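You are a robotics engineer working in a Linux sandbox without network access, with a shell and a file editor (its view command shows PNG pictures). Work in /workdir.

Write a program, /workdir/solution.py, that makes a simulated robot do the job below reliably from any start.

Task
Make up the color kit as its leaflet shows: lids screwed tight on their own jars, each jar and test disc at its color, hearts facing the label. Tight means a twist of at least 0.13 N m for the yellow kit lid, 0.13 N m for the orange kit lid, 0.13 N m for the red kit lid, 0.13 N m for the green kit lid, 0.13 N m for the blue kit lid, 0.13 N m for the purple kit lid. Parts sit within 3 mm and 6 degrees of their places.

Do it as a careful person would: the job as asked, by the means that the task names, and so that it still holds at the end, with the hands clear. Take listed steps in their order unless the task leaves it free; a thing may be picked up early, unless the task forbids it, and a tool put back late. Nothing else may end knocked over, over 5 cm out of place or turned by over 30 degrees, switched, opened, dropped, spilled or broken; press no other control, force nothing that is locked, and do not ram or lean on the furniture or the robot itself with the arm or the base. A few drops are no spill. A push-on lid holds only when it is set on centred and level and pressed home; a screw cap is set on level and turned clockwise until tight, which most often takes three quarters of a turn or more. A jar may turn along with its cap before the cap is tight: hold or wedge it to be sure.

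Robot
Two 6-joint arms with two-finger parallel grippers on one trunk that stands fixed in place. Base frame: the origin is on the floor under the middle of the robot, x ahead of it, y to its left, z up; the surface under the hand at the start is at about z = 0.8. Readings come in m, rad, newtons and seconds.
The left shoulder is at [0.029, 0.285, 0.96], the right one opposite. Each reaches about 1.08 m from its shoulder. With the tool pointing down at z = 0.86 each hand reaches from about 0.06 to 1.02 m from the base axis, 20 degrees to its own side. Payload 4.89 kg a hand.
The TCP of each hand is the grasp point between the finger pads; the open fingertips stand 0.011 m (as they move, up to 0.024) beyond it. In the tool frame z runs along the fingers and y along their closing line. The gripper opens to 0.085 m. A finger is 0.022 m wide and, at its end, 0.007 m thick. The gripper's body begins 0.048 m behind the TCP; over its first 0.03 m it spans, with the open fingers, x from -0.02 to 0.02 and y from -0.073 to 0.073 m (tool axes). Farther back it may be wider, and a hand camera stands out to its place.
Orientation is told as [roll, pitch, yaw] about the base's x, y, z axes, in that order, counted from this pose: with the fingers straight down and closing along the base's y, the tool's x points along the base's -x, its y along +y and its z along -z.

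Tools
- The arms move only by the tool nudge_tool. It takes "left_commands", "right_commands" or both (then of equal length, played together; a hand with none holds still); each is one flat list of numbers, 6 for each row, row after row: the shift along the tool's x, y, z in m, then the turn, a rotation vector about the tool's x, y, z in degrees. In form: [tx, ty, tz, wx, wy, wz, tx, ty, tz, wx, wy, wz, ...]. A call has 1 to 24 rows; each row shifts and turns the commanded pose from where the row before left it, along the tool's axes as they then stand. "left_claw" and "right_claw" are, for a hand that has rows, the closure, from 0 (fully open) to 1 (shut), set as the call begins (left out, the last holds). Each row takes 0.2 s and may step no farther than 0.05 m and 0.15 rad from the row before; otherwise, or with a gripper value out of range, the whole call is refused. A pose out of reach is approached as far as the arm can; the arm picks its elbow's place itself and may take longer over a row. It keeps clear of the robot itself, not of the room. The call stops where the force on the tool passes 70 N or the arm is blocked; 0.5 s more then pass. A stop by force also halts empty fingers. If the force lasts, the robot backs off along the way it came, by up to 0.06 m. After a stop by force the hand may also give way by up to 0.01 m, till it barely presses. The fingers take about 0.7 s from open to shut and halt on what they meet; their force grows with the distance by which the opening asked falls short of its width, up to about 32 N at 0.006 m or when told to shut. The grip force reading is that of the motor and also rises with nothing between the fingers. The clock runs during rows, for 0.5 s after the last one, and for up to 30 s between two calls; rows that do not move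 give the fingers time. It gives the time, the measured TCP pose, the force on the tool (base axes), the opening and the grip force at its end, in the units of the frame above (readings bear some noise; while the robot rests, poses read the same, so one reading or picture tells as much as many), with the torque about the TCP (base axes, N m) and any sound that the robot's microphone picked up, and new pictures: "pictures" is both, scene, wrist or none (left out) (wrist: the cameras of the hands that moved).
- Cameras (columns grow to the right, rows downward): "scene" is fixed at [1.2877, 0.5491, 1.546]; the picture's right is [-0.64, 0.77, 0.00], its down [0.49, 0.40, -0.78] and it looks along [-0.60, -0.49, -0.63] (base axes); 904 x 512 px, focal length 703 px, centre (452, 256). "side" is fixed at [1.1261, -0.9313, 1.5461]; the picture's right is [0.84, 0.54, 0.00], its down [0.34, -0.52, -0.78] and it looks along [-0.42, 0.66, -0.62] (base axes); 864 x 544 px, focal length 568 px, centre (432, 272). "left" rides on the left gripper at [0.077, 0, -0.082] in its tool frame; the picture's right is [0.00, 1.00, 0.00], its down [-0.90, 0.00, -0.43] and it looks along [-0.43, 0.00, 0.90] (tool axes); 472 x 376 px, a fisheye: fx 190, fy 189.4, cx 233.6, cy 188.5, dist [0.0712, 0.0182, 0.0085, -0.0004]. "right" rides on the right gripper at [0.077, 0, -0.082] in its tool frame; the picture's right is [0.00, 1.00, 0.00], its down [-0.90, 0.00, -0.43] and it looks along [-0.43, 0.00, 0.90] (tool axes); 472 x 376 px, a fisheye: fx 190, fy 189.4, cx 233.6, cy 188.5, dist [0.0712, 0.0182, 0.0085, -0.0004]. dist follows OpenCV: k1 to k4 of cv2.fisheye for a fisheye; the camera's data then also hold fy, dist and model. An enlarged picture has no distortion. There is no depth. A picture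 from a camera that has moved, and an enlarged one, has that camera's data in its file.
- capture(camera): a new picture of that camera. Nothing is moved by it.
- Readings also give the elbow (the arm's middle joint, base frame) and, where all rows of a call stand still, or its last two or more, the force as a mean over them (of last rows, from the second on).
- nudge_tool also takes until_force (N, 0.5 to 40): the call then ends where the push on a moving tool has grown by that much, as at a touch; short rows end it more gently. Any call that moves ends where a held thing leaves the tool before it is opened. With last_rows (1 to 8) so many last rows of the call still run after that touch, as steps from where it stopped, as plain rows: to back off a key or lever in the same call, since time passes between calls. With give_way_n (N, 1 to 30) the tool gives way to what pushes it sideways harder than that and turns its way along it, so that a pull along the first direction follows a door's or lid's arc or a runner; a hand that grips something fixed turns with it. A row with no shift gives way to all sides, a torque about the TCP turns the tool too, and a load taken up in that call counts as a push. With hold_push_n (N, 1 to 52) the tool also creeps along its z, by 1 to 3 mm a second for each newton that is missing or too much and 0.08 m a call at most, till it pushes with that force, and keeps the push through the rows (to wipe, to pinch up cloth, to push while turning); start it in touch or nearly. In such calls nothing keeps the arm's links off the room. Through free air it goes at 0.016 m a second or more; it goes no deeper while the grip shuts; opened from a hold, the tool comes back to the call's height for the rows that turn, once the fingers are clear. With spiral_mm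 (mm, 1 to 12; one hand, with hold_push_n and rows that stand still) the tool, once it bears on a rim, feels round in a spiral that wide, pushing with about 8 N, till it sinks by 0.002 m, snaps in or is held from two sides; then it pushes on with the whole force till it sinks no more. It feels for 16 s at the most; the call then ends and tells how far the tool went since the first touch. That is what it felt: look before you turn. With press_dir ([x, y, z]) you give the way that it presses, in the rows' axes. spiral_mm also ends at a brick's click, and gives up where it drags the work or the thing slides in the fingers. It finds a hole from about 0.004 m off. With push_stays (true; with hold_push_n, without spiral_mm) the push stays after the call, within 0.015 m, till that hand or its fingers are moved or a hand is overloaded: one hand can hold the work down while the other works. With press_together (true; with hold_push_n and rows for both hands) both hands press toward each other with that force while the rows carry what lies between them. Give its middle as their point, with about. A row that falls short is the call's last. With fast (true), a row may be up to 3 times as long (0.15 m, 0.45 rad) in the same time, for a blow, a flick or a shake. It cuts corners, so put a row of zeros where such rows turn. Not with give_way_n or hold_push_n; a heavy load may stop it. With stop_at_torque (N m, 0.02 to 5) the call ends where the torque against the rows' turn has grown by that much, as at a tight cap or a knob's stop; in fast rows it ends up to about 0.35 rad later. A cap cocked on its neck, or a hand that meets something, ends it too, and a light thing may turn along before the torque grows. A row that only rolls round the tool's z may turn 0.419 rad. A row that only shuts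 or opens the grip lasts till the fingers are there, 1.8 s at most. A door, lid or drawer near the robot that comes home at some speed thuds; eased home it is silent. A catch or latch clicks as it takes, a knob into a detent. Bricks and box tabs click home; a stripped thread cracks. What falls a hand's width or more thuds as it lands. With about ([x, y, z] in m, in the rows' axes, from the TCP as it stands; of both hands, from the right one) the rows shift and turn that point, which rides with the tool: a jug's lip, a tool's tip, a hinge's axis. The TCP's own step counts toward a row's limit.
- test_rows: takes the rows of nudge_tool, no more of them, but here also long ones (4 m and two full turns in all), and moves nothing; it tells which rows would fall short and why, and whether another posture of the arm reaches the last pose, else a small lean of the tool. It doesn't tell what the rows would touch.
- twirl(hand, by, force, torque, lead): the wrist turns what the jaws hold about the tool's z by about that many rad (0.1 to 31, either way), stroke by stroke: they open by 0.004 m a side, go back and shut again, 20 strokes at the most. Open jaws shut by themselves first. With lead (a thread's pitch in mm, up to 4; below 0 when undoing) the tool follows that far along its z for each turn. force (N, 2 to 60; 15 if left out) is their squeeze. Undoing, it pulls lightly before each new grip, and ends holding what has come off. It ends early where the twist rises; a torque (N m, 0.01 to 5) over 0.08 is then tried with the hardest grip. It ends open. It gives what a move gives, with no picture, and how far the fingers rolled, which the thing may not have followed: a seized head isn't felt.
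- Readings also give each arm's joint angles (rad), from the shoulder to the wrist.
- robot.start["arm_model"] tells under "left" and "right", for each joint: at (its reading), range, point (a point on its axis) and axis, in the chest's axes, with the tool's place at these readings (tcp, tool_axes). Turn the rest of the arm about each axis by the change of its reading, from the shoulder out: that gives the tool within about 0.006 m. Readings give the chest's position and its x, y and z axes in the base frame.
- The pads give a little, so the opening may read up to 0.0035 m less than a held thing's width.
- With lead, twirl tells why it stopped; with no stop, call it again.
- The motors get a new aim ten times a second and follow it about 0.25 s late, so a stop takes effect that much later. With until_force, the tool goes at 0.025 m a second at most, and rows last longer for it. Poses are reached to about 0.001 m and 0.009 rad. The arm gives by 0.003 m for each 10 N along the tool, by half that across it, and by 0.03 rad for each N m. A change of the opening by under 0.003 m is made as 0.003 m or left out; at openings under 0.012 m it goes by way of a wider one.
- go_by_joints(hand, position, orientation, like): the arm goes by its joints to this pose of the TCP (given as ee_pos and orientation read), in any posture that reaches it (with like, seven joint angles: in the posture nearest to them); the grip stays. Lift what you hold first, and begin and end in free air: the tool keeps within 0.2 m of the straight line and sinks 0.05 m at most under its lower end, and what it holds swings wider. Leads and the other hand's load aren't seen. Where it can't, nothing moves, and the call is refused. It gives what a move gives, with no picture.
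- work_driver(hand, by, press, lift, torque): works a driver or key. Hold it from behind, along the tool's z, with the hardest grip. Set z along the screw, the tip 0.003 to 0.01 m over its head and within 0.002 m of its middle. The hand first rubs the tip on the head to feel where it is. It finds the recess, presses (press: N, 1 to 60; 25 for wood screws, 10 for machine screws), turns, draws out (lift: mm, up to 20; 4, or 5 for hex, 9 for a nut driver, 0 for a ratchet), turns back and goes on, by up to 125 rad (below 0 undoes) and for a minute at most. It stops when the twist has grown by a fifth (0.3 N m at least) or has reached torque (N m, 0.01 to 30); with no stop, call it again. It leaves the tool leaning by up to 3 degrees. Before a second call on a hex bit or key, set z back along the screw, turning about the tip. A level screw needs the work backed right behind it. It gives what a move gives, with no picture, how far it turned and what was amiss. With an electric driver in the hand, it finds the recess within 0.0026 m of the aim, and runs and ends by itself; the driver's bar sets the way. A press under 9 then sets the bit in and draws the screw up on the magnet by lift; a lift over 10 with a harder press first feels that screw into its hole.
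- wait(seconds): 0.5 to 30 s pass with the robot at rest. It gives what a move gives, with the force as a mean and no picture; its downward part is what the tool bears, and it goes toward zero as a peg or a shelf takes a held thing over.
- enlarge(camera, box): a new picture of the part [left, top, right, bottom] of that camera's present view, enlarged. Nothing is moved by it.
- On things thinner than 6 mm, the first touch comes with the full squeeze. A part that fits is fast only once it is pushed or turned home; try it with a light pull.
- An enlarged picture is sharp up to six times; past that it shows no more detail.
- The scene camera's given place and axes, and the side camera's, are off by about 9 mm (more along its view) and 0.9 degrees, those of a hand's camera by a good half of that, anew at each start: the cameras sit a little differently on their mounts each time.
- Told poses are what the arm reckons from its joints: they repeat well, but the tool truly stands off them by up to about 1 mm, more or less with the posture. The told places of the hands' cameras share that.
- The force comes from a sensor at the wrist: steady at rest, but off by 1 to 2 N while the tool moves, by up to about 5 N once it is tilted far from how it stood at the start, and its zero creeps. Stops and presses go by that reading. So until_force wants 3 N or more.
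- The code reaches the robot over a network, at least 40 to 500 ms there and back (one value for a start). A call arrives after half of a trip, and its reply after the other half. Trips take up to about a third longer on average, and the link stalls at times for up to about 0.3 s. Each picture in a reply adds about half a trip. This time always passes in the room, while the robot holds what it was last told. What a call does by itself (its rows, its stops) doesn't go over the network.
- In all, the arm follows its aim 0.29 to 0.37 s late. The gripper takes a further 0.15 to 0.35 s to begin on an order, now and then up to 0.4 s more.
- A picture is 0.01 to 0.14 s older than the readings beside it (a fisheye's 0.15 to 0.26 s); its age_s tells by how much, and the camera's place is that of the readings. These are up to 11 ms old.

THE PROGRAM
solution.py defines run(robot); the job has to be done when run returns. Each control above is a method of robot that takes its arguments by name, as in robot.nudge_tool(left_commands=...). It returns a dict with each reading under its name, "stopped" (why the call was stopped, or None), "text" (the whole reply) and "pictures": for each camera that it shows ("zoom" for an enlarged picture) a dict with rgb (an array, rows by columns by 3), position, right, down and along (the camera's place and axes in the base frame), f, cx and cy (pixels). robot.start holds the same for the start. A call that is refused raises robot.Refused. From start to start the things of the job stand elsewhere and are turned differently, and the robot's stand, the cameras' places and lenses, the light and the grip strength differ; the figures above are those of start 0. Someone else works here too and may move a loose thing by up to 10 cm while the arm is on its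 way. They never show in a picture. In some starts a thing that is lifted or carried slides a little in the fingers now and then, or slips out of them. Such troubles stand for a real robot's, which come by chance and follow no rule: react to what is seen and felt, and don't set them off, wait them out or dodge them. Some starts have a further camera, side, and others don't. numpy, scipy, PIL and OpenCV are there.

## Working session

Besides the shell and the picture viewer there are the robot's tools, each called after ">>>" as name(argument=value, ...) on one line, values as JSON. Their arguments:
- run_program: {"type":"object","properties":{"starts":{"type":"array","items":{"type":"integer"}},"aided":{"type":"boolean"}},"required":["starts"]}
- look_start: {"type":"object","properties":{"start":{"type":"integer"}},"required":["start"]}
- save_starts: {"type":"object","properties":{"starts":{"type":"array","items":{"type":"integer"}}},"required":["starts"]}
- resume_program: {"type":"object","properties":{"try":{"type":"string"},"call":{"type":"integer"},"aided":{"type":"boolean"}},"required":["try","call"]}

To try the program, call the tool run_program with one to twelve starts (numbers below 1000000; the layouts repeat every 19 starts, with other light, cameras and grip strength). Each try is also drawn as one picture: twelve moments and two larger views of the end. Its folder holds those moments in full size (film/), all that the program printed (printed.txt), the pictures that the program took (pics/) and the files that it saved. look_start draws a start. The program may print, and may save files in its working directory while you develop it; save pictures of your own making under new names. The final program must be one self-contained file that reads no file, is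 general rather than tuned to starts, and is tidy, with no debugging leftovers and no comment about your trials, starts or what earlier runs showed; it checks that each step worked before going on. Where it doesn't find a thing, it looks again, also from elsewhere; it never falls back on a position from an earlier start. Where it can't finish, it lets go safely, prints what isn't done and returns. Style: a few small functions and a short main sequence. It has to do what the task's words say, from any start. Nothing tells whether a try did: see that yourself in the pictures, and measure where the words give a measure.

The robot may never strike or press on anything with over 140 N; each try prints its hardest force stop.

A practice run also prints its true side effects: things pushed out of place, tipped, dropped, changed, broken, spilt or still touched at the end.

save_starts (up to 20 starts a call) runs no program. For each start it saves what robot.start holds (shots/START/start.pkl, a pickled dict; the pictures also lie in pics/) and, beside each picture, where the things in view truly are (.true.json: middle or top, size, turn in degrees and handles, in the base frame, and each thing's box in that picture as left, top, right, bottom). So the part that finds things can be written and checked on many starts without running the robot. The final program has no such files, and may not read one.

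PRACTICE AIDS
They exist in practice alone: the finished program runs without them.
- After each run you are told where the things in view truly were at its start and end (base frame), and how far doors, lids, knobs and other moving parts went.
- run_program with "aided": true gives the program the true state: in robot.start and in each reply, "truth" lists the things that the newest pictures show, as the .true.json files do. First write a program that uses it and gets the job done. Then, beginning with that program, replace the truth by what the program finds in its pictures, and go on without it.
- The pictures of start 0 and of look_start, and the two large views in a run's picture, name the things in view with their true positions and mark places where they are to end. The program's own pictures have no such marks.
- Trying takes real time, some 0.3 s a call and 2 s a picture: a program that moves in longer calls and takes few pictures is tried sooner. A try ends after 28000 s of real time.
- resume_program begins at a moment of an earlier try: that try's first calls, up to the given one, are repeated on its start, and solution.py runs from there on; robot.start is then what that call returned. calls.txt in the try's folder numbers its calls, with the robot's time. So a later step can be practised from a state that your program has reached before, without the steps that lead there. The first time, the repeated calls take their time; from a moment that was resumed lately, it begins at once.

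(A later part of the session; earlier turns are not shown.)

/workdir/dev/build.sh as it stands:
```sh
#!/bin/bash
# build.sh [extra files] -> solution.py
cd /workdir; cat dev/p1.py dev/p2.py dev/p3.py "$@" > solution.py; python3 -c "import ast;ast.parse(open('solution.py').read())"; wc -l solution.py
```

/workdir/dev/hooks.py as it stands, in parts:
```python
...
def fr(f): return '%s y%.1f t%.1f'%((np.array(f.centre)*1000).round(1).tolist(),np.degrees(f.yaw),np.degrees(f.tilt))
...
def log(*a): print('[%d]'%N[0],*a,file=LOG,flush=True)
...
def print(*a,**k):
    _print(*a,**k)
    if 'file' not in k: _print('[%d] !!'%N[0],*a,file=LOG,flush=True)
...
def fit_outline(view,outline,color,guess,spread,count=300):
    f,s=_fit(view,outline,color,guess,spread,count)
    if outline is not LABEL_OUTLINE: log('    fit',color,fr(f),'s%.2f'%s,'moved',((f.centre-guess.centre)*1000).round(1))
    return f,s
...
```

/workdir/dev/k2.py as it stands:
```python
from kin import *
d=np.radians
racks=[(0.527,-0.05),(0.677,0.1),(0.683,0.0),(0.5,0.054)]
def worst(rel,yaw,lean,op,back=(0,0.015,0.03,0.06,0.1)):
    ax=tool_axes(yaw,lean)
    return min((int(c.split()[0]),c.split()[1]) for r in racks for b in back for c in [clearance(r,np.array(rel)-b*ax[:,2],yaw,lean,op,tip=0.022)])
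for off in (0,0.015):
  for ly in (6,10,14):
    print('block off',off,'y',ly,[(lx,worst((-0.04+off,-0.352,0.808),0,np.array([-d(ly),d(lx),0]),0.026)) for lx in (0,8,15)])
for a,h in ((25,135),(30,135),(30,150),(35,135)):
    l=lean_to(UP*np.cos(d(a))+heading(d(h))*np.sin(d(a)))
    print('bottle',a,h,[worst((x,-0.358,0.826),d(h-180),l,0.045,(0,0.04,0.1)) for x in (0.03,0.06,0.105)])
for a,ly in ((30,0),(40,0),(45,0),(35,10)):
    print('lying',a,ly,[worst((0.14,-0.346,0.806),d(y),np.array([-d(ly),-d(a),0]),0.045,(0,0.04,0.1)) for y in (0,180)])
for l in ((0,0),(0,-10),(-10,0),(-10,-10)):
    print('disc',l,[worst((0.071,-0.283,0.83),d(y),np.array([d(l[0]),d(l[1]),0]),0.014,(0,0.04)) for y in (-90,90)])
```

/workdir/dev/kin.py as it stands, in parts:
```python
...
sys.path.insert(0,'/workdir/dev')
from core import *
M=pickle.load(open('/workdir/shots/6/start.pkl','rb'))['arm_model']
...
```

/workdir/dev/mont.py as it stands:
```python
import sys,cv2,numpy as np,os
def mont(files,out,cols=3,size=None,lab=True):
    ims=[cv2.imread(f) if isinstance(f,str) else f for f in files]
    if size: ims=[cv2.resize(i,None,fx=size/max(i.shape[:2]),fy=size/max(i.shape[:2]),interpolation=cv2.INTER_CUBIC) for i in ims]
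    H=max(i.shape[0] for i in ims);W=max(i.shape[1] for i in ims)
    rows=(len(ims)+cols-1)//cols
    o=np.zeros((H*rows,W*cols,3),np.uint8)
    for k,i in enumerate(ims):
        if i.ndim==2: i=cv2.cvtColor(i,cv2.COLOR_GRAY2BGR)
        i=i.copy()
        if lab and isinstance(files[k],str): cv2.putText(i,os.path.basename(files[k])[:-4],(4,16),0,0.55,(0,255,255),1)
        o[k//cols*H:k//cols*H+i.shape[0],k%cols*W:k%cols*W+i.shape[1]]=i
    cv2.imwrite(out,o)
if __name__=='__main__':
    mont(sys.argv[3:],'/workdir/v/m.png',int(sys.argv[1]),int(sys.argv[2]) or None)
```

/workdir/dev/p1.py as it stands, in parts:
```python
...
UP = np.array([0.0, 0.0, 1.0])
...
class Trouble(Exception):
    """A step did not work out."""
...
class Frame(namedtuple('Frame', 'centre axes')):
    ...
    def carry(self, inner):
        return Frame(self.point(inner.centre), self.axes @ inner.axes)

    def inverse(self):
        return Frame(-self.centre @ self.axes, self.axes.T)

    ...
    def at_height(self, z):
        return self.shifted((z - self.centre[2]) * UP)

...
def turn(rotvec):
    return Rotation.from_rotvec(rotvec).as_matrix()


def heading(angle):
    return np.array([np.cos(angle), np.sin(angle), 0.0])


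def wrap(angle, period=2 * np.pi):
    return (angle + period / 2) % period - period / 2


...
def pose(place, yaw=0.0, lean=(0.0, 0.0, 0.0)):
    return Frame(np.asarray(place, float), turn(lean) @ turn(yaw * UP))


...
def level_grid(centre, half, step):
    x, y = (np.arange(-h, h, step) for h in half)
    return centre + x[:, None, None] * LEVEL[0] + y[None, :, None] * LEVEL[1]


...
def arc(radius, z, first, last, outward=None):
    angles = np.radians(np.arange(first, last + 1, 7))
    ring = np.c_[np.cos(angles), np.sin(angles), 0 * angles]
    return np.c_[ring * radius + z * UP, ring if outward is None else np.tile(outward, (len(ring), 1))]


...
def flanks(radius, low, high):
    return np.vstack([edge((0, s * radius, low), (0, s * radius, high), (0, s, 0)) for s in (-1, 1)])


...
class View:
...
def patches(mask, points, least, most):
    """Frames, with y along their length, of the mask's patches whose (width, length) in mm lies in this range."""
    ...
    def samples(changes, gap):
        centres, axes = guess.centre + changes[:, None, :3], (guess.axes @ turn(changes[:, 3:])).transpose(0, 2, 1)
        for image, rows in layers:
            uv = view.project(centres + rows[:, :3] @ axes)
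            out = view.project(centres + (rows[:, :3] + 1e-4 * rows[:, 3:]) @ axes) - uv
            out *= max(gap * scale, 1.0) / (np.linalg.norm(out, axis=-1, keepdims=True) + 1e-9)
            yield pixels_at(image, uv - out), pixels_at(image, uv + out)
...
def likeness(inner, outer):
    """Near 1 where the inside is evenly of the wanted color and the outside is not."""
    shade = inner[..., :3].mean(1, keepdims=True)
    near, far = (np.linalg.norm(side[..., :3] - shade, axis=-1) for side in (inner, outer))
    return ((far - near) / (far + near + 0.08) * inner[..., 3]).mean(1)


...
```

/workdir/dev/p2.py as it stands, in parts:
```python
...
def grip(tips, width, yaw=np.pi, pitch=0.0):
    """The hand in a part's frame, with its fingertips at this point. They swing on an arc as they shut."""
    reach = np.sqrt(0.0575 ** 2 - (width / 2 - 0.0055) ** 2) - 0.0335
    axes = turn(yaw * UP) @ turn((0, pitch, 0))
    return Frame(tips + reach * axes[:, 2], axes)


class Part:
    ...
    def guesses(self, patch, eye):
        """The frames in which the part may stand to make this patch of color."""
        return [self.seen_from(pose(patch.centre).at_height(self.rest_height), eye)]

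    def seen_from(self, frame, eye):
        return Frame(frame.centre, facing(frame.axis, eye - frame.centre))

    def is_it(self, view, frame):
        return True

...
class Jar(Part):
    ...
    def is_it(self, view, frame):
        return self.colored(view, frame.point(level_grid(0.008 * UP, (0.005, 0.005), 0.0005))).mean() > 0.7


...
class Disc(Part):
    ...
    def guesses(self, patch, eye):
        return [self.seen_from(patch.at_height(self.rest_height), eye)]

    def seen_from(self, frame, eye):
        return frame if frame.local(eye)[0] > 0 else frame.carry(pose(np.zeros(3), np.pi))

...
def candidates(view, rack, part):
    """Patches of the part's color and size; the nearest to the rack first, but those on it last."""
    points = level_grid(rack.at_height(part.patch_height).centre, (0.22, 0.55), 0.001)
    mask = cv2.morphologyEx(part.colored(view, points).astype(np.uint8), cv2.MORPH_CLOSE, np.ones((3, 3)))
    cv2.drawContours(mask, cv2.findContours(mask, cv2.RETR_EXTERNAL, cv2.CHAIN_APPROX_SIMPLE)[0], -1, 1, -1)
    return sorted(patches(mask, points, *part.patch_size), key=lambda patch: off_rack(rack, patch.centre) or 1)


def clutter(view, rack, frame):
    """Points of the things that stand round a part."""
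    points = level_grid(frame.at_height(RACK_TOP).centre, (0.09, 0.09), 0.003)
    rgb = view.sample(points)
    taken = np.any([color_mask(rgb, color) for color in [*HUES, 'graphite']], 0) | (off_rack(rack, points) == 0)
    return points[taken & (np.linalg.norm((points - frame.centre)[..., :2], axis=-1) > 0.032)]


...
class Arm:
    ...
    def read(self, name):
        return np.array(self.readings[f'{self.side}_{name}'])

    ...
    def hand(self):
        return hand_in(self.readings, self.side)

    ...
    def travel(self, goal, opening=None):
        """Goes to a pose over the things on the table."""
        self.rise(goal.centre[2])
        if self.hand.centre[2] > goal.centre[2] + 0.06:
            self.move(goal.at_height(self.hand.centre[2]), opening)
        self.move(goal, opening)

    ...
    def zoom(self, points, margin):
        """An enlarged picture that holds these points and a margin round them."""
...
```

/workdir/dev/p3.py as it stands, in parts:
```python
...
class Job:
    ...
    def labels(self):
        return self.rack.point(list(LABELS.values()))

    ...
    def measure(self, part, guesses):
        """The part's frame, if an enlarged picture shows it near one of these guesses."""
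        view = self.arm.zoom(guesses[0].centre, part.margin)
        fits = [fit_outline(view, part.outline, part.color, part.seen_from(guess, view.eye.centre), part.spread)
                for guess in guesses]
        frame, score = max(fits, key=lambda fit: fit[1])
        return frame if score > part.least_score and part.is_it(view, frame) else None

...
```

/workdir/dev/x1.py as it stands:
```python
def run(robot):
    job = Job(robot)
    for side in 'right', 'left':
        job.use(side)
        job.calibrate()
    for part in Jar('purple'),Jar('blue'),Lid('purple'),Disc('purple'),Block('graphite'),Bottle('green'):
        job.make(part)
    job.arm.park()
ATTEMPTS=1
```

```bash
cd /workdir/dev; sed -i 's/^from core import/from core_old import/' kin.py; cat > k3.py <<'E'
exec(open('k2.py').read().split('for off in')[0])
for off in (0.013,0.022):
  for ly in (0,3,8):
    print('block off',off,'y',ly,[(lx,worst((-0.04+off,-0.352,0.810),0,np.array([-d(ly),d(lx),0]),0.024)) for lx in (12,20,28)])
for ly in (0,8,15): print('end grip',ly,worst((-0.04,-0.352,0.812),d(-90),np.array([-d(ly),0,0]),0.082))
E
python3 k3.py; sed -n 1,60p kin.py | grep -n "def clearance" -A28 | cut -c1-200
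```

```text
block off 0.013 y 0 [(12, (-3, 'fing')), (20, (6, 'w2')), (28, (-7, 'w1'))]
block off 0.013 y 3 [(12, (-2, 'fing')), (20, (17, 'w2')), (28, (-10, 'w1'))]
block off 0.013 y 8 [(12, (12, 'fing')), (20, (20, 'w1')), (28, (-15, 'w1'))]
block off 0.022 y 0 [(12, (1, 'fing')), (20, (5, 'w2')), (28, (-15, 'w1'))]
block off 0.022 y 3 [(12, (1, 'fing')), (20, (16, 'w2')), (28, (-18, 'w1'))]
block off 0.022 y 8 [(12, (14, 'fing')), (20, (12, 'w1')), (28, (-22, 'w1'))]
end grip 0 (14, 'w3')
end grip 8 (30, 'body')
end grip 15 (44, 'body')
37:def clearance(rack,rel,yaw,lean,opening,tip=False):
38-    tree=cKDTree(leaflet(rack)); ax=tool_axes(yaw,lean); place=np.array(rel)+[rack[0],rack[1],0]
39-    if tip: place=place-ax[:,2]*tip
40-    q,e=ik('right',place,ax,yaw)
41-    c=min((tree.query(pts)[0].min()-r,n) for n,pts,r in spheres('right',q,opening))
42-    return '%4.0f %-4s%s'%(c[0]*1000,c[1],'!' if e>1e-3 else ' ')
43-if __name__=='__main__':
44-  d=np.radians
45-  leans={'0':(0,0),'y10':(10,90),'y20':(20,90),'y30':(30,90),'y40':(40,90),'-x20':(20,180),'+x20':(20,0),'-x+y30':(30,135),'+x+y30':(30,45)}
46-  print(' '*40,*['%-10s'%k for k in leans])
47-  for rack,rel,yaw,op in [((0.527,-0.05),(0.06,-0.348,0.85),-90,.045),((0.683,0.0),(0.06,-0.348,0.85),-90,.045),((0.627,0.05),(0.098,-0.361,0.85),-90,.045),((0.677,0.1),(0.093,-0.349,0.85),-90,.045
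48-     ((0.527,-0.05),(-0.04,-0.352,0.808),0,.024),((0.527,-0.05),(-0.018,-0.352,0.808),0,.024),((0.527,-0.05),(-0.018,-0.352,0.823),0,.024),((0.677,0.1),(-0.018,-0.352,0.808),0,.024),((0.527,-0.05),
49-    print('%-40s'%str((rack,rel,yaw)).replace(' ',''),*[clearance(rack,rel,d(yaw),lean_to(UP*np.cos(d(a))+heading(d(h))*np.sin(d(a))),op,tip=0.022) for a,h in leans.values()])
```

```bash
cd /workdir; cat > dev/ed.py <<'E'
def ed(name,*pairs):
    p=f'/workdir/dev/{name}.py'; s=open(p).read()
    for a,b in zip(pairs[::2],pairs[1::2]):
        if isinstance(a,tuple):
            i=s.index(a[0]); j=s.index(a[1],i); s=s[:i]+b+s[j:]
        else:
            assert s.count(a)==1,(name,s.count(a),a); s=s.replace(a,b)
    open(p,'w').write(s)
E
cd dev; python3 - <<'E'
from ed import ed
ed('p1',"follows the picture, and how well (0 to 1).","follows the picture, and each piece's score (0 to 1).",
"    score = min(likeness(*pair)[0] for pair in samples(mean[None], 0.0006))\n","    scores = [likeness(*pair)[0] for pair in samples(mean[None], 0.0006)]\n",
"turn(mean[3:])), score\n","turn(mean[3:])), scores\n",
"label, score = fit_outline","label, scores = fit_outline","if score > 0.3:","if min(scores) > 0.3:")
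ed('p2',"def grip(tips, width, yaw=np.pi, pitch=0.0):","def grip(tips, width, yaw=180, pitch=0, roll=0):",
"axes = turn(yaw * UP) @ turn((0, pitch, 0))","axes = turn(np.radians(yaw) * UP) @ turn(np.radians([roll, pitch, 0]))",
"least_score, margin, play = 0.3, 0.04, 0.015","least_score, margin, play = 0.4, 0.04, 0.015",
"arc(0.0158, 0.0022, 112, 248), arc(0.0163, 0.014, -60, 60)","arc(0.0157, 0.0022, 110, 250), arc(0.0163, 0.014, -56, 56)",
"    seat_offset = np.array([0, 0, 0.007])\n","    least_score = 0.22\n    seat_offset = np.array([0, 0, 0.007])\n",
"grip((0, 0, -0.002), width)","grip((0, 0, -0.0032), width)",
"yaw=np.pi / 2)\n\n    def guesses","yaw=90)\n\n    def guesses",
"    margin = 0.055\n","    margin, shows_in_hand = 0.055, False\n",
"grip((-0.013, 0, 0.001), width, pitch=np.radians(12))","grip((-0.013, 0, 0.0015), width, pitch=15, roll=-7)",
"(-0.030, -0.0881, 0.002)","(-0.030, -0.0881, 0.003)",
("        yaw = wrap(frame.yaw, np.pi)\n","\n    def sits"),"        return [pose(frame.centre, wrap(frame.yaw, np.pi) + np.pi)]\n",
("    outline = [(None, np.vstack([flanks(0.0138","    rest_height, patch_height, patch_size = 0.833"),
"""    outline = [(None, np.vstack([flanks(0.0136, -0.022, 0.004), arc(0.0125, -0.0283, -49, 49, -UP)])),
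               (None, arc(0.0119, 0.0155, -49, 49, UP)), ('white', arc(0.0112, 0.0283, 110, 250))]
""","    least_score, margin = 0.18, 0.05\n","    margin = 0.05\n","pitch=np.radians(-30)","pitch=-30",
('    """Patches of the part\'s color and size;',"    points = level_grid(rack.at"),'    """Patches of the part\'s color and size that the camera sees fairly steeply, the nearest first."""\n',
("    return sorted(patches(mask","\n\ndef clutter"),"""    found = [(np.linalg.norm((patch.centre - view.eye.centre)[:2]), patch)
             for patch in patches(mask, points, *part.patch_size)]
    return [patch for distance, patch in sorted(found, key=lambda pair: pair[0]) if distance < 0.32]
""")
ed('p3',("            for yaw, z in (0, 1.02)","                view = self.arm.zoom"),
"""            for yaw, y, z in (0, 0, 1.02), (np.pi / 2, 0, 0.9), (0, 0.07, 0.92), (0, -0.07, 0.92), (-np.pi / 2, 0, 0.9):
                self.arm.travel(pose(self.labels().mean(0) + 0.047 * heading(yaw) + (0, y, 0), yaw).at_height(z))
""","from four views","from five views",
("    def measure(","    def side_of"),'''    def sight(self, part, guesses):
        """The frame near one of these guesses that fits an enlarged picture best, and its score; 1 or more is good."""
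        view = self.arm.zoom(guesses[0].centre, part.margin)
        fits = [fit_outline(view, part.outline, part.color, part.seen_from(guess, view.eye.centre), part.spread)
                for guess in guesses]
        return max(((frame, part.is_it(view, frame) * np.mean(scores) / part.least_score) for frame, scores in fits),
                   key=lambda fit: fit[1])

''',
"        return self.measure(part, [guess])\n","        frame, score = self.sight(part, [guess])\n        return frame if score > 1 else None\n",
("            for patch in candidates(view","        raise Trouble('not found')"),
"""            fits = [self.sight(part, part.guesses(patch, view.eye.centre))
                    for patch in candidates(view, self.rack, part)[:5]]
            frame, score = max(fits, key=lambda fit: fit[1], default=(None, 0))
            if score > 1:
                self.lookouts.sort(key=lambda other: other is not lookout)
                return frame, clutter(view, self.rack, frame)
""",
"""            frame = self.measure(part, [arm.hand.carry(held.inverse())])
            if frame:
""","""            frame, score = self.sight(part, [arm.hand.carry(held.inverse())])
            if score > 0.6:
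""","[(0.0, 0.22, 1.02, 0.0), (-0.05, -0.2, 1.0, 0.0), (0.1, 0.3, 1.08, 0.0),","[(0.07, 0.25, 1.05, 0.0), (-0.05, -0.2, 1.0, 0.0), (0.0, 0.15, 1.08, 0.0),")
ed('hooks',"'s%.2f'%s,'moved',((f.centre-guess.centre)*1000).round(1))","np.round(s,2),'d',((f.centre-guess.centre)*1000).round(1))",
"if name=='measure':","if name=='sight':","log('  measure','ok' if r else 'NONE',","log('  sight %.1f'%r[1],","'measure','seated'","'sight','seated'",
"log('   ',h[0],opts,fr(self.hand),'F',r[h+'_force'],'T',r[h+'_torque'],'w',r[h+'_gripper_width'],(r['stopped'] or '')[:60],extra or '')",
"log('   ',h[0],list(opts.values()),fr(self.hand),'F',r[h+'_force'],'Tz',r[h+'_torque'][2],'w',r[h+'_gripper_width'],(r['stopped'] or '').replace('stopped in ','').replace(h+' hand','').replace('the force on the tool changed','F')[:40],extra or '')")
E
cd ..; sed -i "s/Jar('purple'),Jar('blue'),Lid('purple')/Jar('purple'),Lid('purple')/" dev/x1.py; dev/build.sh dev/hooks.py dev/x1.py
```

```text
901 solution.py
```

>>> run_program(starts=[0,6], aided=true)

```text
start 0: the program ran to its end; ended at 459 s after 233 calls; force stops 0; side effects: none; picture: runs/013_start0/film.png
truly, at the start (base frame, m): color kit rack middle [0.627, 0.05, 0.813], turned -90.0 degrees; yellow kit jar middle [0.647, 0.31, 0.82], turned 30.0 degrees; yellow test disc middle [0.638, -0.233, 0.826], turned -90.0 degrees; orange kit jar middle [0.726, 0.208, 0.82], turned 29.0 degrees; orange test disc middle [0.698, -0.233, 0.826], turned -90.0 degrees; red kit jar middle [0.627, 0.375, 0.82], turned -90.0 degrees; red test disc middle [0.638, -0.123, 0.826], turned -90.0 degrees; green kit jar middle [0.745, 0.378, 0.817], turned -7.0 degrees; green test disc middle [0.698, -0.178, 0.826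], turned -90.0 degrees; blue kit jar middle [0.627, 0.231, 0.82], turned -90.0 degrees; blue test disc middle [0.698, -0.123, 0.826], turned -90.0 degrees; purple kit jar middle [0.738, 0.291, 0.819], turned -59.0 degrees; purple test disc middle [0.638, -0.178, 0.826], turned -90.0 degrees; green kit bottle middle [0.725, -0.311, 0.834], turned -45.0 degrees; graphite block middle [0.587, -0.302, 0.812], turned -87.0 degrees; yellow kit lid middle [0.511, -0.111, 0.809], turned 4.0 degrees
truly, at the end (base frame, m): color kit rack middle [0.628, 0.051, 0.813], turned -90.0 degrees; yellow kit jar middle [0.647, 0.31, 0.82], turned 30.0 degrees; yellow test disc middle [0.639, -0.233, 0.826], turned -90.0 degrees; orange kit jar middle [0.726, 0.208, 0.82], turned 29.0 degrees; orange test disc middle [0.699, -0.233, 0.826], turned -90.0 degrees; red kit jar middle [0.627, 0.375, 0.82], turned -90.0 degrees; red test disc middle [0.639, -0.123, 0.826], turned -90.0 degrees; green kit jar middle [0.746, 0.378, 0.817], turned -7.0 degrees; green test disc middle [0.699, -0.178, 0.826], turned -90.0 degrees; blue kit jar middle [0.627, 0.231, 0.82], turned -90.0 degrees; blue test disc middle [0.699, -0.123, 0.826], turned -90.0 degrees; purple kit jar middle [0.604, 0.023, 0.828], turned -63.0 degrees; purple test disc middle [0.638, -0.179, 0.826], turned -90.0 degrees; green kit bottle middle [0.677, -0.037, 0.839], turned -6.0 degrees; graphite block middle [0.598, -0.037, 0.824], turned -90.0 degrees; yellow kit lid middle [0.511, -0.111, 0.809], turned 4.0 degrees
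purple jar: not in its place
purple lid: it does not get tight
purple disc: it does not go into its place

start 6: the program ran to its end; ended at 343 s after 234 calls; force stops 0; side effects: none; picture: runs/013_start6/film.png
truly, at the start (base frame, m): color kit rack middle [0.527, -0.05, 0.813], turned -90.0 degrees; yellow kit jar middle [0.535, 0.23, 0.82], turned 127.0 degrees; yellow test disc middle [0.538, -0.333, 0.826], turned -90.0 degrees; orange kit jar middle [0.637, 0.13, 0.819], turned -96.0 degrees; orange test disc middle [0.598, -0.333, 0.826], turned -90.0 degrees; red kit jar middle [0.548, 0.325, 0.82], turned 156.0 degrees; red test disc middle [0.538, -0.223, 0.826], turned -90.0 degrees; green kit jar middle [0.613, 0.312, 0.82], turned 93.0 degrees; green test disc middle [0.598, -0.278, 0.826], turned -90.0 degrees; blue kit jar middle [0.527, 0.131, 0.82], turned -90.0 degrees; blue test disc middle [0.598, -0.223, 0.826], turned -90.0 degrees; purple kit jar middle [0.625, 0.222, 0.82], turned -163.0 degrees; purple test disc middle [0.538, -0.278, 0.826], turned -90.0 degrees; green kit bottle middle [0.587, -0.398, 0.834], turned -90.0 degrees; graphite block middle [0.487, -0.402, 0.812], turned -87.0 degrees; yellow kit lid middle [0.409, -0.221, 0.808], turned 80.0 degrees
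truly, at the end (base frame, m): color kit rack middle [0.529, -0.049, 0.813], turned -90.0 degrees; yellow kit jar middle [0.535, 0.23, 0.82], turned 127.0 degrees; yellow test disc middle [0.539, -0.333, 0.826], turned -90.0 degrees; orange kit jar middle [0.637, 0.13, 0.819], turned -96.0 degrees; orange test disc middle [0.599, -0.333, 0.826], turned -90.0 degrees; red kit jar middle [0.548, 0.325, 0.82], turned 156.0 degrees; red test disc middle [0.539, -0.223, 0.826], turned -90.0 degrees; green kit jar middle [0.613, 0.312, 0.82], turned 93.0 degrees; green test disc middle [0.599, -0.278, 0.826], turned -90.0 degrees; blue kit jar middle [0.527, 0.131, 0.82], turned -90.0 degrees; blue test disc middle [0.599, -0.223, 0.826], turned -90.0 degrees; purple kit jar middle [0.505, -0.077, 0.828], turned -167.0 degrees; purple test disc middle [0.468, -0.076, 0.827], turned -89.0 degrees; green kit bottle middle [0.589, -0.397, 0.834], turned -86.0 degrees; graphite block middle [0.5, -0.137, 0.824], turned -90.0 degrees; yellow kit lid middle [0.409, -0.221, 0.808], turned 80.0 degrees
purple lid: it does not get tight
green bottle: it does not go into its place
```

```bash
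cd /workdir; cut -c1-190 runs/013_start0/log.txt
```

```text
[15] mount [ 0.002   0.0021 -0.0026 -0.0137 -0.0072  0.0008] 0.1 [6, 6, 6, 6, 6]
[31] mount [-0.0004  0.0016 -0.0082 -0.0021  0.0095  0.0113] 0.07 [6, 6, 6, 6, 6]
[31] == purple jar clock 59.1 real 94
[35]     fit purple [739.0, 291.6, 818.6] y176.0 t17.5 [0.47] d [2.9 0.2 0.6]
[35]   sight 2.1 ('true', [738.0, 291.0, 819.0], -59.0, 19)
[38]     fit purple [738.7, 291.1, 819.0] y179.7 t17.3 [0.41] d [-0.3 -0.5  0.4]
[38]   sight 1.9 ('true', [738.0, 291.0, 819.0], -59.0, 19)
[40]     l [4] [745.4, 291.6, 839.7] y-0.1 t17.0 F [-0.4, -0.1, 0.0] Tz -0.01 w 0.0525  
[41]     l [] [745.5, 291.6, 839.5] y-0.1 t17.0 F [-0.2, -0.1, -0.3] Tz -0.02 w 0.0367  
[45]   rack [627.5, 50.3, 821.0] y0.1 t0.0 ([0.627, 0.05, 0.813], -90.0)
[47]     fit purple [602.8, 21.9, 867.5] y-179.1 t0.8 [0.29] d [-0.4 -0.4 -0.1]
[47]   sight 1.3 ('true', [603.0, 22.0, 866.0], -56.0, 1)
[48]     l [4] [602.7, 22.3, 850.2] y0.5 t0.9 F [-0.5, -0.2, 0.7] Tz 0.0 w 0.0365 row 16 (): F by as much as was asked; th 
[48]   insert True
[49]     l [] [602.7, 22.3, 850.2] y0.5 t0.9 F [-0.6, 0.2, -0.3] Tz 0.0 w 0.0465  
[53]   rack [627.3, 50.2, 821.0] y0.0 t0.0 ([0.627, 0.05, 0.813], -90.0)
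[55]     fit purple [600.9, 22.5, 830.5] y-179.8 t12.1 [0.39] d [-1.4  0.3  2.5]
[55]   sight 1.8 ('true', [603.0, 22.0, 828.0], -56.0, 0)
[55]   seated False None
[55] !! purple jar: not in its place
[56]     l [] [557.4, 22.0, 912.9] y0.4 t0.2 F [-0.6, 0.6, 0.1] Tz -0.01 w 0.0527  
[57] == purple lid clock 106.5 real 187
[61]     fit purple [603.1, 10.4, 811.9] y86.9 t1.9 [0.46] d [-0.9  1.8  2.9]
[61]   sight 0.0 
[67]     fit purple [560.8, -186.8, 813.1] y146.3 t0.5 [0.64] d [-0.8  0.7  4.1]
[67]   sight 1.6 
[68]     fit purple [608.2, 31.1, 814.2] y-120.6 t2.2 [0.34] d [-2.  -4.   5.2]
[68]   sight 0.0 
[71]     fit purple [560.0, -187.4, 812.8] y179.9 t0.5 [0.66] d [-0.9 -0.5 -0.3]
[71]   sight 1.7 
[73]     r [4] [559.7, -187.0, 832.3] y-0.2 t0.3 F [0.2, 0.4, 0.4] Tz 0.01 w 0.0532  
[74]     r [] [559.7, -187.0, 832.3] y-0.2 t0.3 F [0.0, 0.5, 0.6] Tz 0.01 w 0.038  
[78]   rack [627.5, 50.2, 821.0] y0.0 t0.0 ([0.627, 0.05, 0.813], -90.0)
[80]     fit purple [603.3, 22.5, 881.4] y178.2 t0.7 [0.51] d [ 0.7  0.  -1.6]
[80]   sight 1.3 
[81]     r [4] [602.0, 21.9, 867.9] y0.2 t0.6 F [-0.1, 0.4, 1.7] Tz 0.0 w 0.038 row 15 (): F by as much as was asked; th 
[81]   insert False
[84]   rack [627.6, 50.3, 821.0] y0.0 t0.0 ([0.627, 0.05, 0.813], -90.0)
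[86]     fit purple [602.7, 22.9, 880.9] y177.8 t1.1 [0.51] d [ 0.7  0.3 -1.8]
[86]   sight 1.3 
[87]     r [4] [601.6, 22.6, 863.1] y-0.3 t0.9 F [-0.3, 0.1, 1.1] Tz 0.0 w 0.038 row 16 (): F by as much as was asked; th 
[87]   insert True
[88]     r [] [601.7, 22.6, 863.1] y-0.3 t1.0 F [-0.1, 0.1, 0.6] Tz 0.0 w 0.0467  
[92]   rack [627.8, 50.3, 821.0] y0.0 t0.0 ([0.627, 0.05, 0.813], -90.0)
[94]     fit purple [602.0, 22.8, 843.6] y179.1 t0.4 [0.63] d [-0.8  0.5  1.2]
[94]   sight 1.6 
[94]   seated True [ 0.8 -0.5  1.2]
[96]     r [4] [602.3, 22.8, 869.8] y-167.6 t0.2 F [0.2, 0.3, 1.1] Tz 0.01 w 0.024 row 11 (): F by as much as was asked; th 
[97]     r [25] [602.4, 23.1, 868.8] y-167.6 t0.3 F [-3.1, -1.6, 20.0] Tz 0.0 w 0.0248  
[98]     r [25, 0.15] [602.5, 23.0, 867.1] y-131.4 t0.3 F [-4.3, -3.0, 26.0] Tz 0.04 w 0.0215  
[99]   stroke 0.0
[102]   rack [628.1, 50.6, 821.0] y0.0 t0.0 ([0.628, 0.05, 0.813], -90.0)
[104]     fit purple [602.0, 23.6, 841.7] y179.4 t0.2 [0.65] d [-1.1  1.  -0.7]
[104]   sight 1.6 
[104]   seated True [ 1.1 -1.  -0.7]
[106]     r [4] [601.8, 23.7, 868.0] y-168.0 t0.1 F [-0.4, 0.3, 1.6] Tz 0.01 w 0.0245 row 11 (): F by as much as was asked; th 
[107]     r [40] [602.3, 24.5, 866.3] y-167.9 t0.3 F [-2.4, -0.8, 23.0] Tz 0.0 w 0.028  
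[108]     r [40, 0.15] [604.7, 23.9, 866.6] y-22.5 t0.6 F [-0.6, 0.0, 6.1] Tz -0.01 w 0.0213 row 14 (): the torque grew by the amount 
[109]   stroke -0.01
[112]   rack [628.4, 51.0, 821.0] y-0.0 t0.0 ([0.628, 0.051, 0.813], -90.0)
[114]     fit purple [602.2, 23.5, 840.5] y179.3 t0.5 [0.68] d [-1.1  0.5 -1.9]
[114]   sight 1.7 
[114]   seated True [ 1.1 -0.5 -1.9]
[116]     r [4] [601.8, 23.9, 866.7] y-168.2 t0.2 F [0.1, 0.3, 1.7] Tz 0.01 w 0.0245 row 10 (): F by as much as was asked; th 
[117]     r [40] [602.2, 24.3, 865.2] y-167.9 t0.4 F [-3.5, -1.8, 25.5] Tz 0.1 w 0.0265  
[118]     r [40, 0.15] [602.3, 24.8, 866.7] y-170.4 t0.2 F [-0.2, -0.7, 4.0] Tz -0.01 w 0.0213 row 2 (): the torque grew by the amount  
[119]   stroke -0.01
[122]   rack [628.6, 50.8, 821.0] y0.0 t0.0 ([0.628, 0.051, 0.813], -90.0)
[124]     fit purple [602.9, 23.2, 840.1] y179.7 t0.6 [0.7] d [-0.7  0.4 -2.3]
[124]   sight 1.7 
[124]   seated True [ 0.7 -0.4 -2.3]
[126]     r [4] [602.7, 23.6, 866.6] y-168.1 t0.2 F [0.0, 0.2, 1.1] Tz 0.03 w 0.0245 row 11 (): F by as much as was asked; th 
[127]     r [48] [602.9, 24.6, 864.9] y-168.0 t0.1 F [-2.3, 0.6, 22.3] Tz 0.01 w 0.026  
[128]     r [48, 0.15] [603.2, 24.9, 866.6] y-175.1 t0.3 F [-0.7, 0.2, 5.1] Tz -0.02 w 0.0213 row 3 (): the torque grew by the amount  
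[129]   stroke -0.02
[129] !! purple lid: it does not get tight
[130]     r [] [603.2, 24.9, 914.5] y-174.6 t0.3 F [0.2, 0.5, 0.0] Tz -0.01 w 0.0527  
[131] == purple disc clock 257.4 real 500
[135]     fit purple [640.0, -177.1, 826.4] y179.7 t4.9 [0.35] d [ 2.4 -0.2  0.4]
[135]   sight 1.6 ('true', [638.0, -178.0, 826.0], -90.0, 5)
[136]     fit purple [557.4, 1.4, 826.6] y-177.1 t2.8 [0.2] d [ 3.5 -5.2  0.6]
[136]   sight 0.9 ('true', [638.0, -178.0, 826.0], -90.0, 5)
[137]     fit purple [602.5, 28.9, 825.8] y-161.0 t8.6 [0.29] d [-7.6 -4.1 -0.2]
[137]   sight 1.3 ('true', [638.0, -178.0, 826.0], -90.0, 5)
[140]     fit purple [639.5, -177.4, 826.4] y-179.9 t6.0 [0.42] d [-0.6 -0.3 -0.1]
[140]   sight 1.9 ('true', [638.0, -178.0, 826.0], -90.0, 5)
[142]     r [4] [638.1, -177.7, 852.8] y-89.8 t0.2 F [0.3, 0.4, 0.7] Tz 0.01 w 0.014  
[143]     r [] [638.1, -177.7, 852.8] y-89.8 t0.2 F [0.1, 0.4, 0.5] Tz 0.02 w 0.0015  
[147]   rack [628.7, 51.0, 821.0] y0.0 t0.0 ([0.628, 0.051, 0.813], -90.0)
[149]     r [4] [566.8, 22.8, 866.6] y-90.0 t0.2 F [-0.2, 0.7, 0.5] Tz 0.01 w 0.0015 row 11 (): F by as much as was asked; th 
[149]   insert False
[152]   rack [628.5, 51.0, 821.0] y0.0 t0.0 ([0.628, 0.051, 0.813], -90.0)
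[154]     r [4] [566.6, 23.3, 858.4] y-90.2 t0.1 F [0.0, 0.6, 1.1] Tz 0.01 w 0.0015 row 14 (): F by as much as was asked; th 
[154]   insert False
[157]   rack [628.5, 51.2, 821.0] y0.0 t0.0 ([0.628, 0.051, 0.813], -90.0)
[159]     r [4] [566.5, 23.7, 858.1] y-89.9 t0.2 F [0.3, 0.6, 1.5] Tz 0.0 w 0.0015 row 14 (): F by as much as was asked; th 
[159]   insert False
[162]     r [4] [637.7, -177.2, 857.5] y-89.9 t0.2 F [0.5, 0.8, 1.0] Tz 0.0 w 0.0015 row 20 (): F by as much as was asked; th 
[163]     r [] [637.7, -177.3, 857.5] y-89.9 t0.4 F [0.3, 0.7, 0.5] Tz -0.02 w 0.0107  
[164] !! purple disc: it does not go into its place
[165]     r [] [637.1, -177.8, 902.4] y-89.9 t0.4 F [0.1, 0.1, 0.2] Tz 0.0 w 0.014  
[166] == graphite block clock 330.3 real 673
[170]     fit graphite [587.8, -301.1, 811.8] y2.9 t0.7 [0.59] d [ 0.6 -0.7 -0.2]
[170]   sight 1.5 ('true', [587.0, -302.0, 812.0], -87.0, 0)
[173]     fit graphite [587.6, -300.5, 812.6] y3.0 t0.5 [0.57] d [-0.2  0.6  0.8]
[173]   sight 1.4 ('true', [587.0, -302.0, 812.0], -87.0, 0)
[175]     r [4] [607.0, -296.6, 837.9] y3.0 t16.5 F [0.0, 0.5, 0.8] Tz 0.03 w 0.0267  
[176]     r [] [606.9, -296.4, 837.8] y3.0 t16.5 F [-0.1, 0.7, 0.9] Tz 0.04 w 0.0125  
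[180]   rack [628.6, 51.1, 821.0] y0.0 t0.0 ([0.628, 0.051, 0.813], -90.0)
[182]     r [4] [617.8, -34.5, 849.7] y-0.0 t16.4 F [0.5, 0.6, 1.3] Tz 0.04 w 0.0125 row 17 (): F by as much as was asked; th 
[182]   insert True
[183]     r [] [617.8, -34.5, 849.6] y-0.0 t16.4 F [0.2, 0.8, 0.9] Tz 0.04 w 0.0208  
[187]   rack [628.5, 51.3, 821.0] y0.0 t0.0 ([0.628, 0.051, 0.813], -90.0)
[189]     fit graphite [598.2, -37.4, 825.0] y179.4 t1.5 [0.53] d [-0.4 -0.5  1. ]
[189]   sight 1.3 ('true', [598.0, -37.0, 824.0], -90.0, 0)
[189]   seated True [0.4 0.5 1. ]
[189] == green bottle clock 375.9 real 748
[193]     fit green [684.3, -175.5, 831.3] y170.8 t76.3 [-0.    0.49  0.24] d [-19.4   2.5  -1.7]
[193]   sight 0.6 ('true', [725.0, -311.0, 834.0], -45.0, 0)
[194]     fit green [811.8, -171.6, 837.3] y174.6 t11.0 [0.03 0.21 0.51] d [1.1 1.8 4.3]
[194]   sight 0.6 ('true', [725.0, -311.0, 834.0], -45.0, 0)
[200]     fit green [513.0, 227.7, 833.3] y35.3 t12.1 [0.27 0.18 0.18] d [-1.1  1.2  0.3]
[200]   sight 0.5 ('true', [725.0, -311.0, 834.0], -45.0, 0)
[201]     fit green [745.6, 375.4, 832.8] y-148.2 t15.6 [0.13 0.12 0.11] d [ 2.2 -1.7 -0.2]
[201]   sight 0.3 ('true', [725.0, -311.0, 834.0], -45.0, 0)
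[205]     fit green [508.0, 222.4, 831.7] y-28.6 t6.0 [0.31 0.15 0.06] d [-2.8 -0.4 -1.3]
[205]   sight 0.4 ('true', [725.0, -311.0, 834.0], -45.0, 0)
[206]     fit green [743.9, 377.7, 833.3] y-137.1 t6.6 [0.03 0.09 0.01] d [2.9 2.7 0.3]
[206]   sight 0.1 ('true', [725.0, -311.0, 834.0], -45.0, 0)
[211]     fit green [724.7, -308.2, 837.1] y119.3 t1.6 [0.08 0.82 0.79] d [ 2.  -3.4  4.1]
[211]   sight 1.4 ('true', [725.0, -311.0, 834.0], -45.0, 0)
[214]     fit green [725.8, -308.5, 835.7] y89.4 t1.3 [0.16 0.81 0.85] d [ 1.2 -0.2 -1.3]
[214]   sight 1.5 ('true', [725.0, -311.0, 834.0], -45.0, 0)
[216]     r [4] [716.8, -301.6, 850.2] y-40.1 t28.7 F [-0.4, 0.3, 0.0] Tz 0.0 w 0.0428  
[217]     r [] [716.8, -301.6, 850.3] y-40.1 t28.8 F [-0.3, 0.2, 0.5] Tz -0.01 w 0.0275  
[221]   rack [628.7, 51.1, 821.0] y-0.0 t0.0 ([0.628, 0.051, 0.813], -90.0)
[223]     fit green [677.1, -36.9, 877.6] y179.0 t2.5 [0.27 0.15 0.76] d [ 0.3  0.2 -1.9]
[223]   sight 1.0 ('true', [678.0, -37.0, 879.0], -6.0, 2)
[224]     r [4] [664.0, -37.1, 854.8] y-1.4 t29.6 F [0.3, 0.0, 0.5] Tz 0.02 w 0.0275 row 17 (): F by as much as was asked; th 
[224]   insert True
[225]     r [] [664.0, -37.1, 854.8] y-1.4 t29.6 F [0.1, 0.1, -0.1] Tz 0.0 w 0.0365  
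[229]   rack [628.8, 50.9, 821.0] y0.1 t0.0 ([0.628, 0.051, 0.813], -90.0)
[231]     fit green [677.2, -36.3, 840.5] y-91.1 t2.7 [0.06 0.76 0.89] d [0.5 0.6 1.5]
[231]   sight 1.4 ('true', [677.0, -37.0, 839.0], -6.0, 0)
[231]   seated True [-0.5 -0.6  1.5]
```

```bash
cd /workdir; grep -v "rack\|  fit" runs/013_start6/log.txt | cut -c1-150 | sed -n '4,12p;16,27p'; echo; grep -A12 "== purple disc" runs/013_start6/log.txt | tail -1;  awk '/== purple disc/,/== graph/' runs/013_start6/log.txt | tail -9 | cut -c1-150; tail -24 runs/013_start6/log.txt | cut -c1-150;  python3 dev/mont.py 4 380 runs/013_start0/p00{55,86}.png runs/013_start0/p0{124,140}.png
```

```text
[35]   sight 2.0 ('true', [625.0, 222.0, 820.0], -163.0, 0)
[38]   sight 2.0 ('true', [625.0, 222.0, 820.0], -163.0, 0)
[40]     l [4] [624.3, 223.6, 841.2] y-0.2 t1.1 F [-0.4, 0.7, -0.7] Tz 0.0 w 0.0524  
[41]     l [] [624.2, 223.6, 841.3] y-0.2 t1.1 F [-0.6, 0.7, -0.7] Tz 0.0 w 0.0368  
[47]   sight 1.1 ('true', [502.0, -77.0, 867.0], -163.0, 1)
[48]     l [4] [502.8, -76.7, 849.7] y-0.1 t0.7 F [0.4, 1.0, -0.2] Tz 0.01 w 0.0368 row 17 (): F by as much as was asked; th 
[48]   insert True
[49]     l [] [502.8, -76.7, 849.8] y-0.1 t0.7 F [0.6, 1.1, -0.8] Tz 0.02 w 0.0464  
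[55]   sight 2.1 ('true', [503.0, -77.0, 828.0], -163.0, 0)
[65]   sight 1.8 
[66]   sight 0.0 
[69]   sight 1.7 
[71]     r [4] [436.2, -280.5, 831.7] y0.3 t0.6 F [0.3, -0.1, 0.0] Tz 0.03 w 0.0532  
[72]     r [] [436.2, -280.5, 831.9] y0.3 t0.6 F [0.2, -0.1, 0.0] Tz 0.02 w 0.038  
[78]   sight 1.3 
[79]     r [4] [500.8, -77.9, 867.8] y-0.7 t0.2 F [0.7, 0.1, 0.2] Tz -0.01 w 0.038 row 15 (): F by as much as was asked; th 
[79]   insert False
[84]   sight 1.3 
[85]     r [4] [500.6, -77.9, 863.2] y-0.1 t0.6 F [1.2, 0.0, 0.8] Tz 0.02 w 0.038 row 16 (): F by as much as was asked; th 
[85]   insert True
[86]     r [] [500.5, -77.9, 863.1] y-0.1 t0.6 F [1.2, 0.1, 0.3] Tz 0.02 w 0.0468  

[147]     r [] [465.2, -76.2, 853.8] y-89.9 t0.3 F [1.1, -0.3, 0.3] Tz -0.01 w 0.0108  
[144]   rack [527.3, -48.4, 821.0] y0.1 t0.0 ([0.528, -0.049, 0.813], -90.0)
[146]     r [4] [465.2, -76.2, 853.8] y-89.9 t0.3 F [0.6, 0.1, 0.6] Tz 0.01 w 0.0016 row 16 (): F by as much as was asked; th 
[146]   insert True
[147]     r [] [465.2, -76.2, 853.8] y-89.9 t0.3 F [1.1, -0.3, 0.3] Tz -0.01 w 0.0108  
[151]   rack [528.2, -48.0, 821.0] y0.2 t0.0 ([0.529, -0.049, 0.813], -90.0)
[153]     fit purple [469.0, -75.3, 826.6] y179.2 t2.3 [0.38] d [ 2.7  0.9 -0.4]
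[153]   sight 1.7 ('true', [468.0, -76.0, 827.0], -90.0, 6)
[153]   seated True [-2.7 -0.9 -0.4]
[153] == graphite block clock 228.9 real 480
[200]   sight 1.3 ('true', [587.0, -398.0, 834.0], -90.0, 0)
[203]     fit green [587.4, -395.0, 835.1] y89.5 t1.7 [0.03 0.77 0.65] d [ 1.8 -0.3 -0.6]
[203]   sight 1.2 ('true', [587.0, -398.0, 834.0], -90.0, 0)
[205]     r [4] [580.0, -385.7, 849.0] y-55.4 t29.3 F [1.4, 0.5, -0.2] Tz -0.14 w 0.0428  
[206]     r [] [580.2, -385.8, 849.2] y-55.4 t29.3 F [1.4, 0.6, -0.4] Tz -0.16 w 0.028  
[210]   rack [528.1, -47.7, 821.0] y0.2 t0.0 ([0.529, -0.049, 0.813], -90.0)
[212]     fit green [577.5, -135.6, 878.6] y-179.8 t0.9 [0.21 0.08 0.61] d [ 1.2  0.4 -0.9]
[212]   sight 0.7 ('true', [579.0, -136.0, 879.0], -33.0, 1)
[213]     r [4] [563.4, -136.3, 861.7] y-0.2 t29.4 F [1.5, 0.7, -0.2] Tz -0.09 w 0.0276 row 12 (): F by as much as was asked; th 
[213]   insert False
[216]   rack [528.4, -48.1, 821.0] y0.2 t0.0 ([0.529, -0.049, 0.813], -90.0)
[218]     fit green [578.1, -134.3, 878.3] y-179.2 t0.9 [0.2  0.03 0.59] d [ 1.4  0.4 -0.5]
[218]   sight 0.7 ('true', [579.0, -135.0, 879.0], -32.0, 1)
[219]     r [4] [563.5, -136.6, 861.8] y-0.3 t29.4 F [1.8, 0.6, -0.2] Tz -0.1 w 0.0276 row 12 (): F by as much as was asked; th 
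[219]   insert False
[222]   rack [528.2, -48.1, 821.0] y0.2 t0.0 ([0.529, -0.049, 0.813], -90.0)
[224]     fit green [577.8, -135.2, 879.2] y-179.1 t0.7 [0.22 0.07 0.59] d [ 1.4  0.7 -0.3]
[224]   sight 0.7 ('true', [579.0, -136.0, 879.0], -32.0, 1)
[225]     r [4] [563.3, -136.2, 861.9] y-0.2 t29.7 F [1.1, 0.6, 0.1] Tz -0.08 w 0.0276 row 13 (): F by as much as was asked; th 
[225]   insert False
[228]     r [4] [580.1, -386.0, 849.3] y-55.4 t29.6 F [1.8, -0.3, 1.6] Tz -0.15 w 0.0276  
[229]     r [] [580.0, -386.1, 848.3] y-55.6 t29.6 F [1.7, 0.7, -0.2] Tz -0.17 w 0.0364  
[230] !! green bottle: it does not go into its place
[231]     r [] [567.1, -368.2, 887.7] y-55.6 t29.6 F [1.7, 0.1, -0.4] Tz -0.18 w 0.0424  
```

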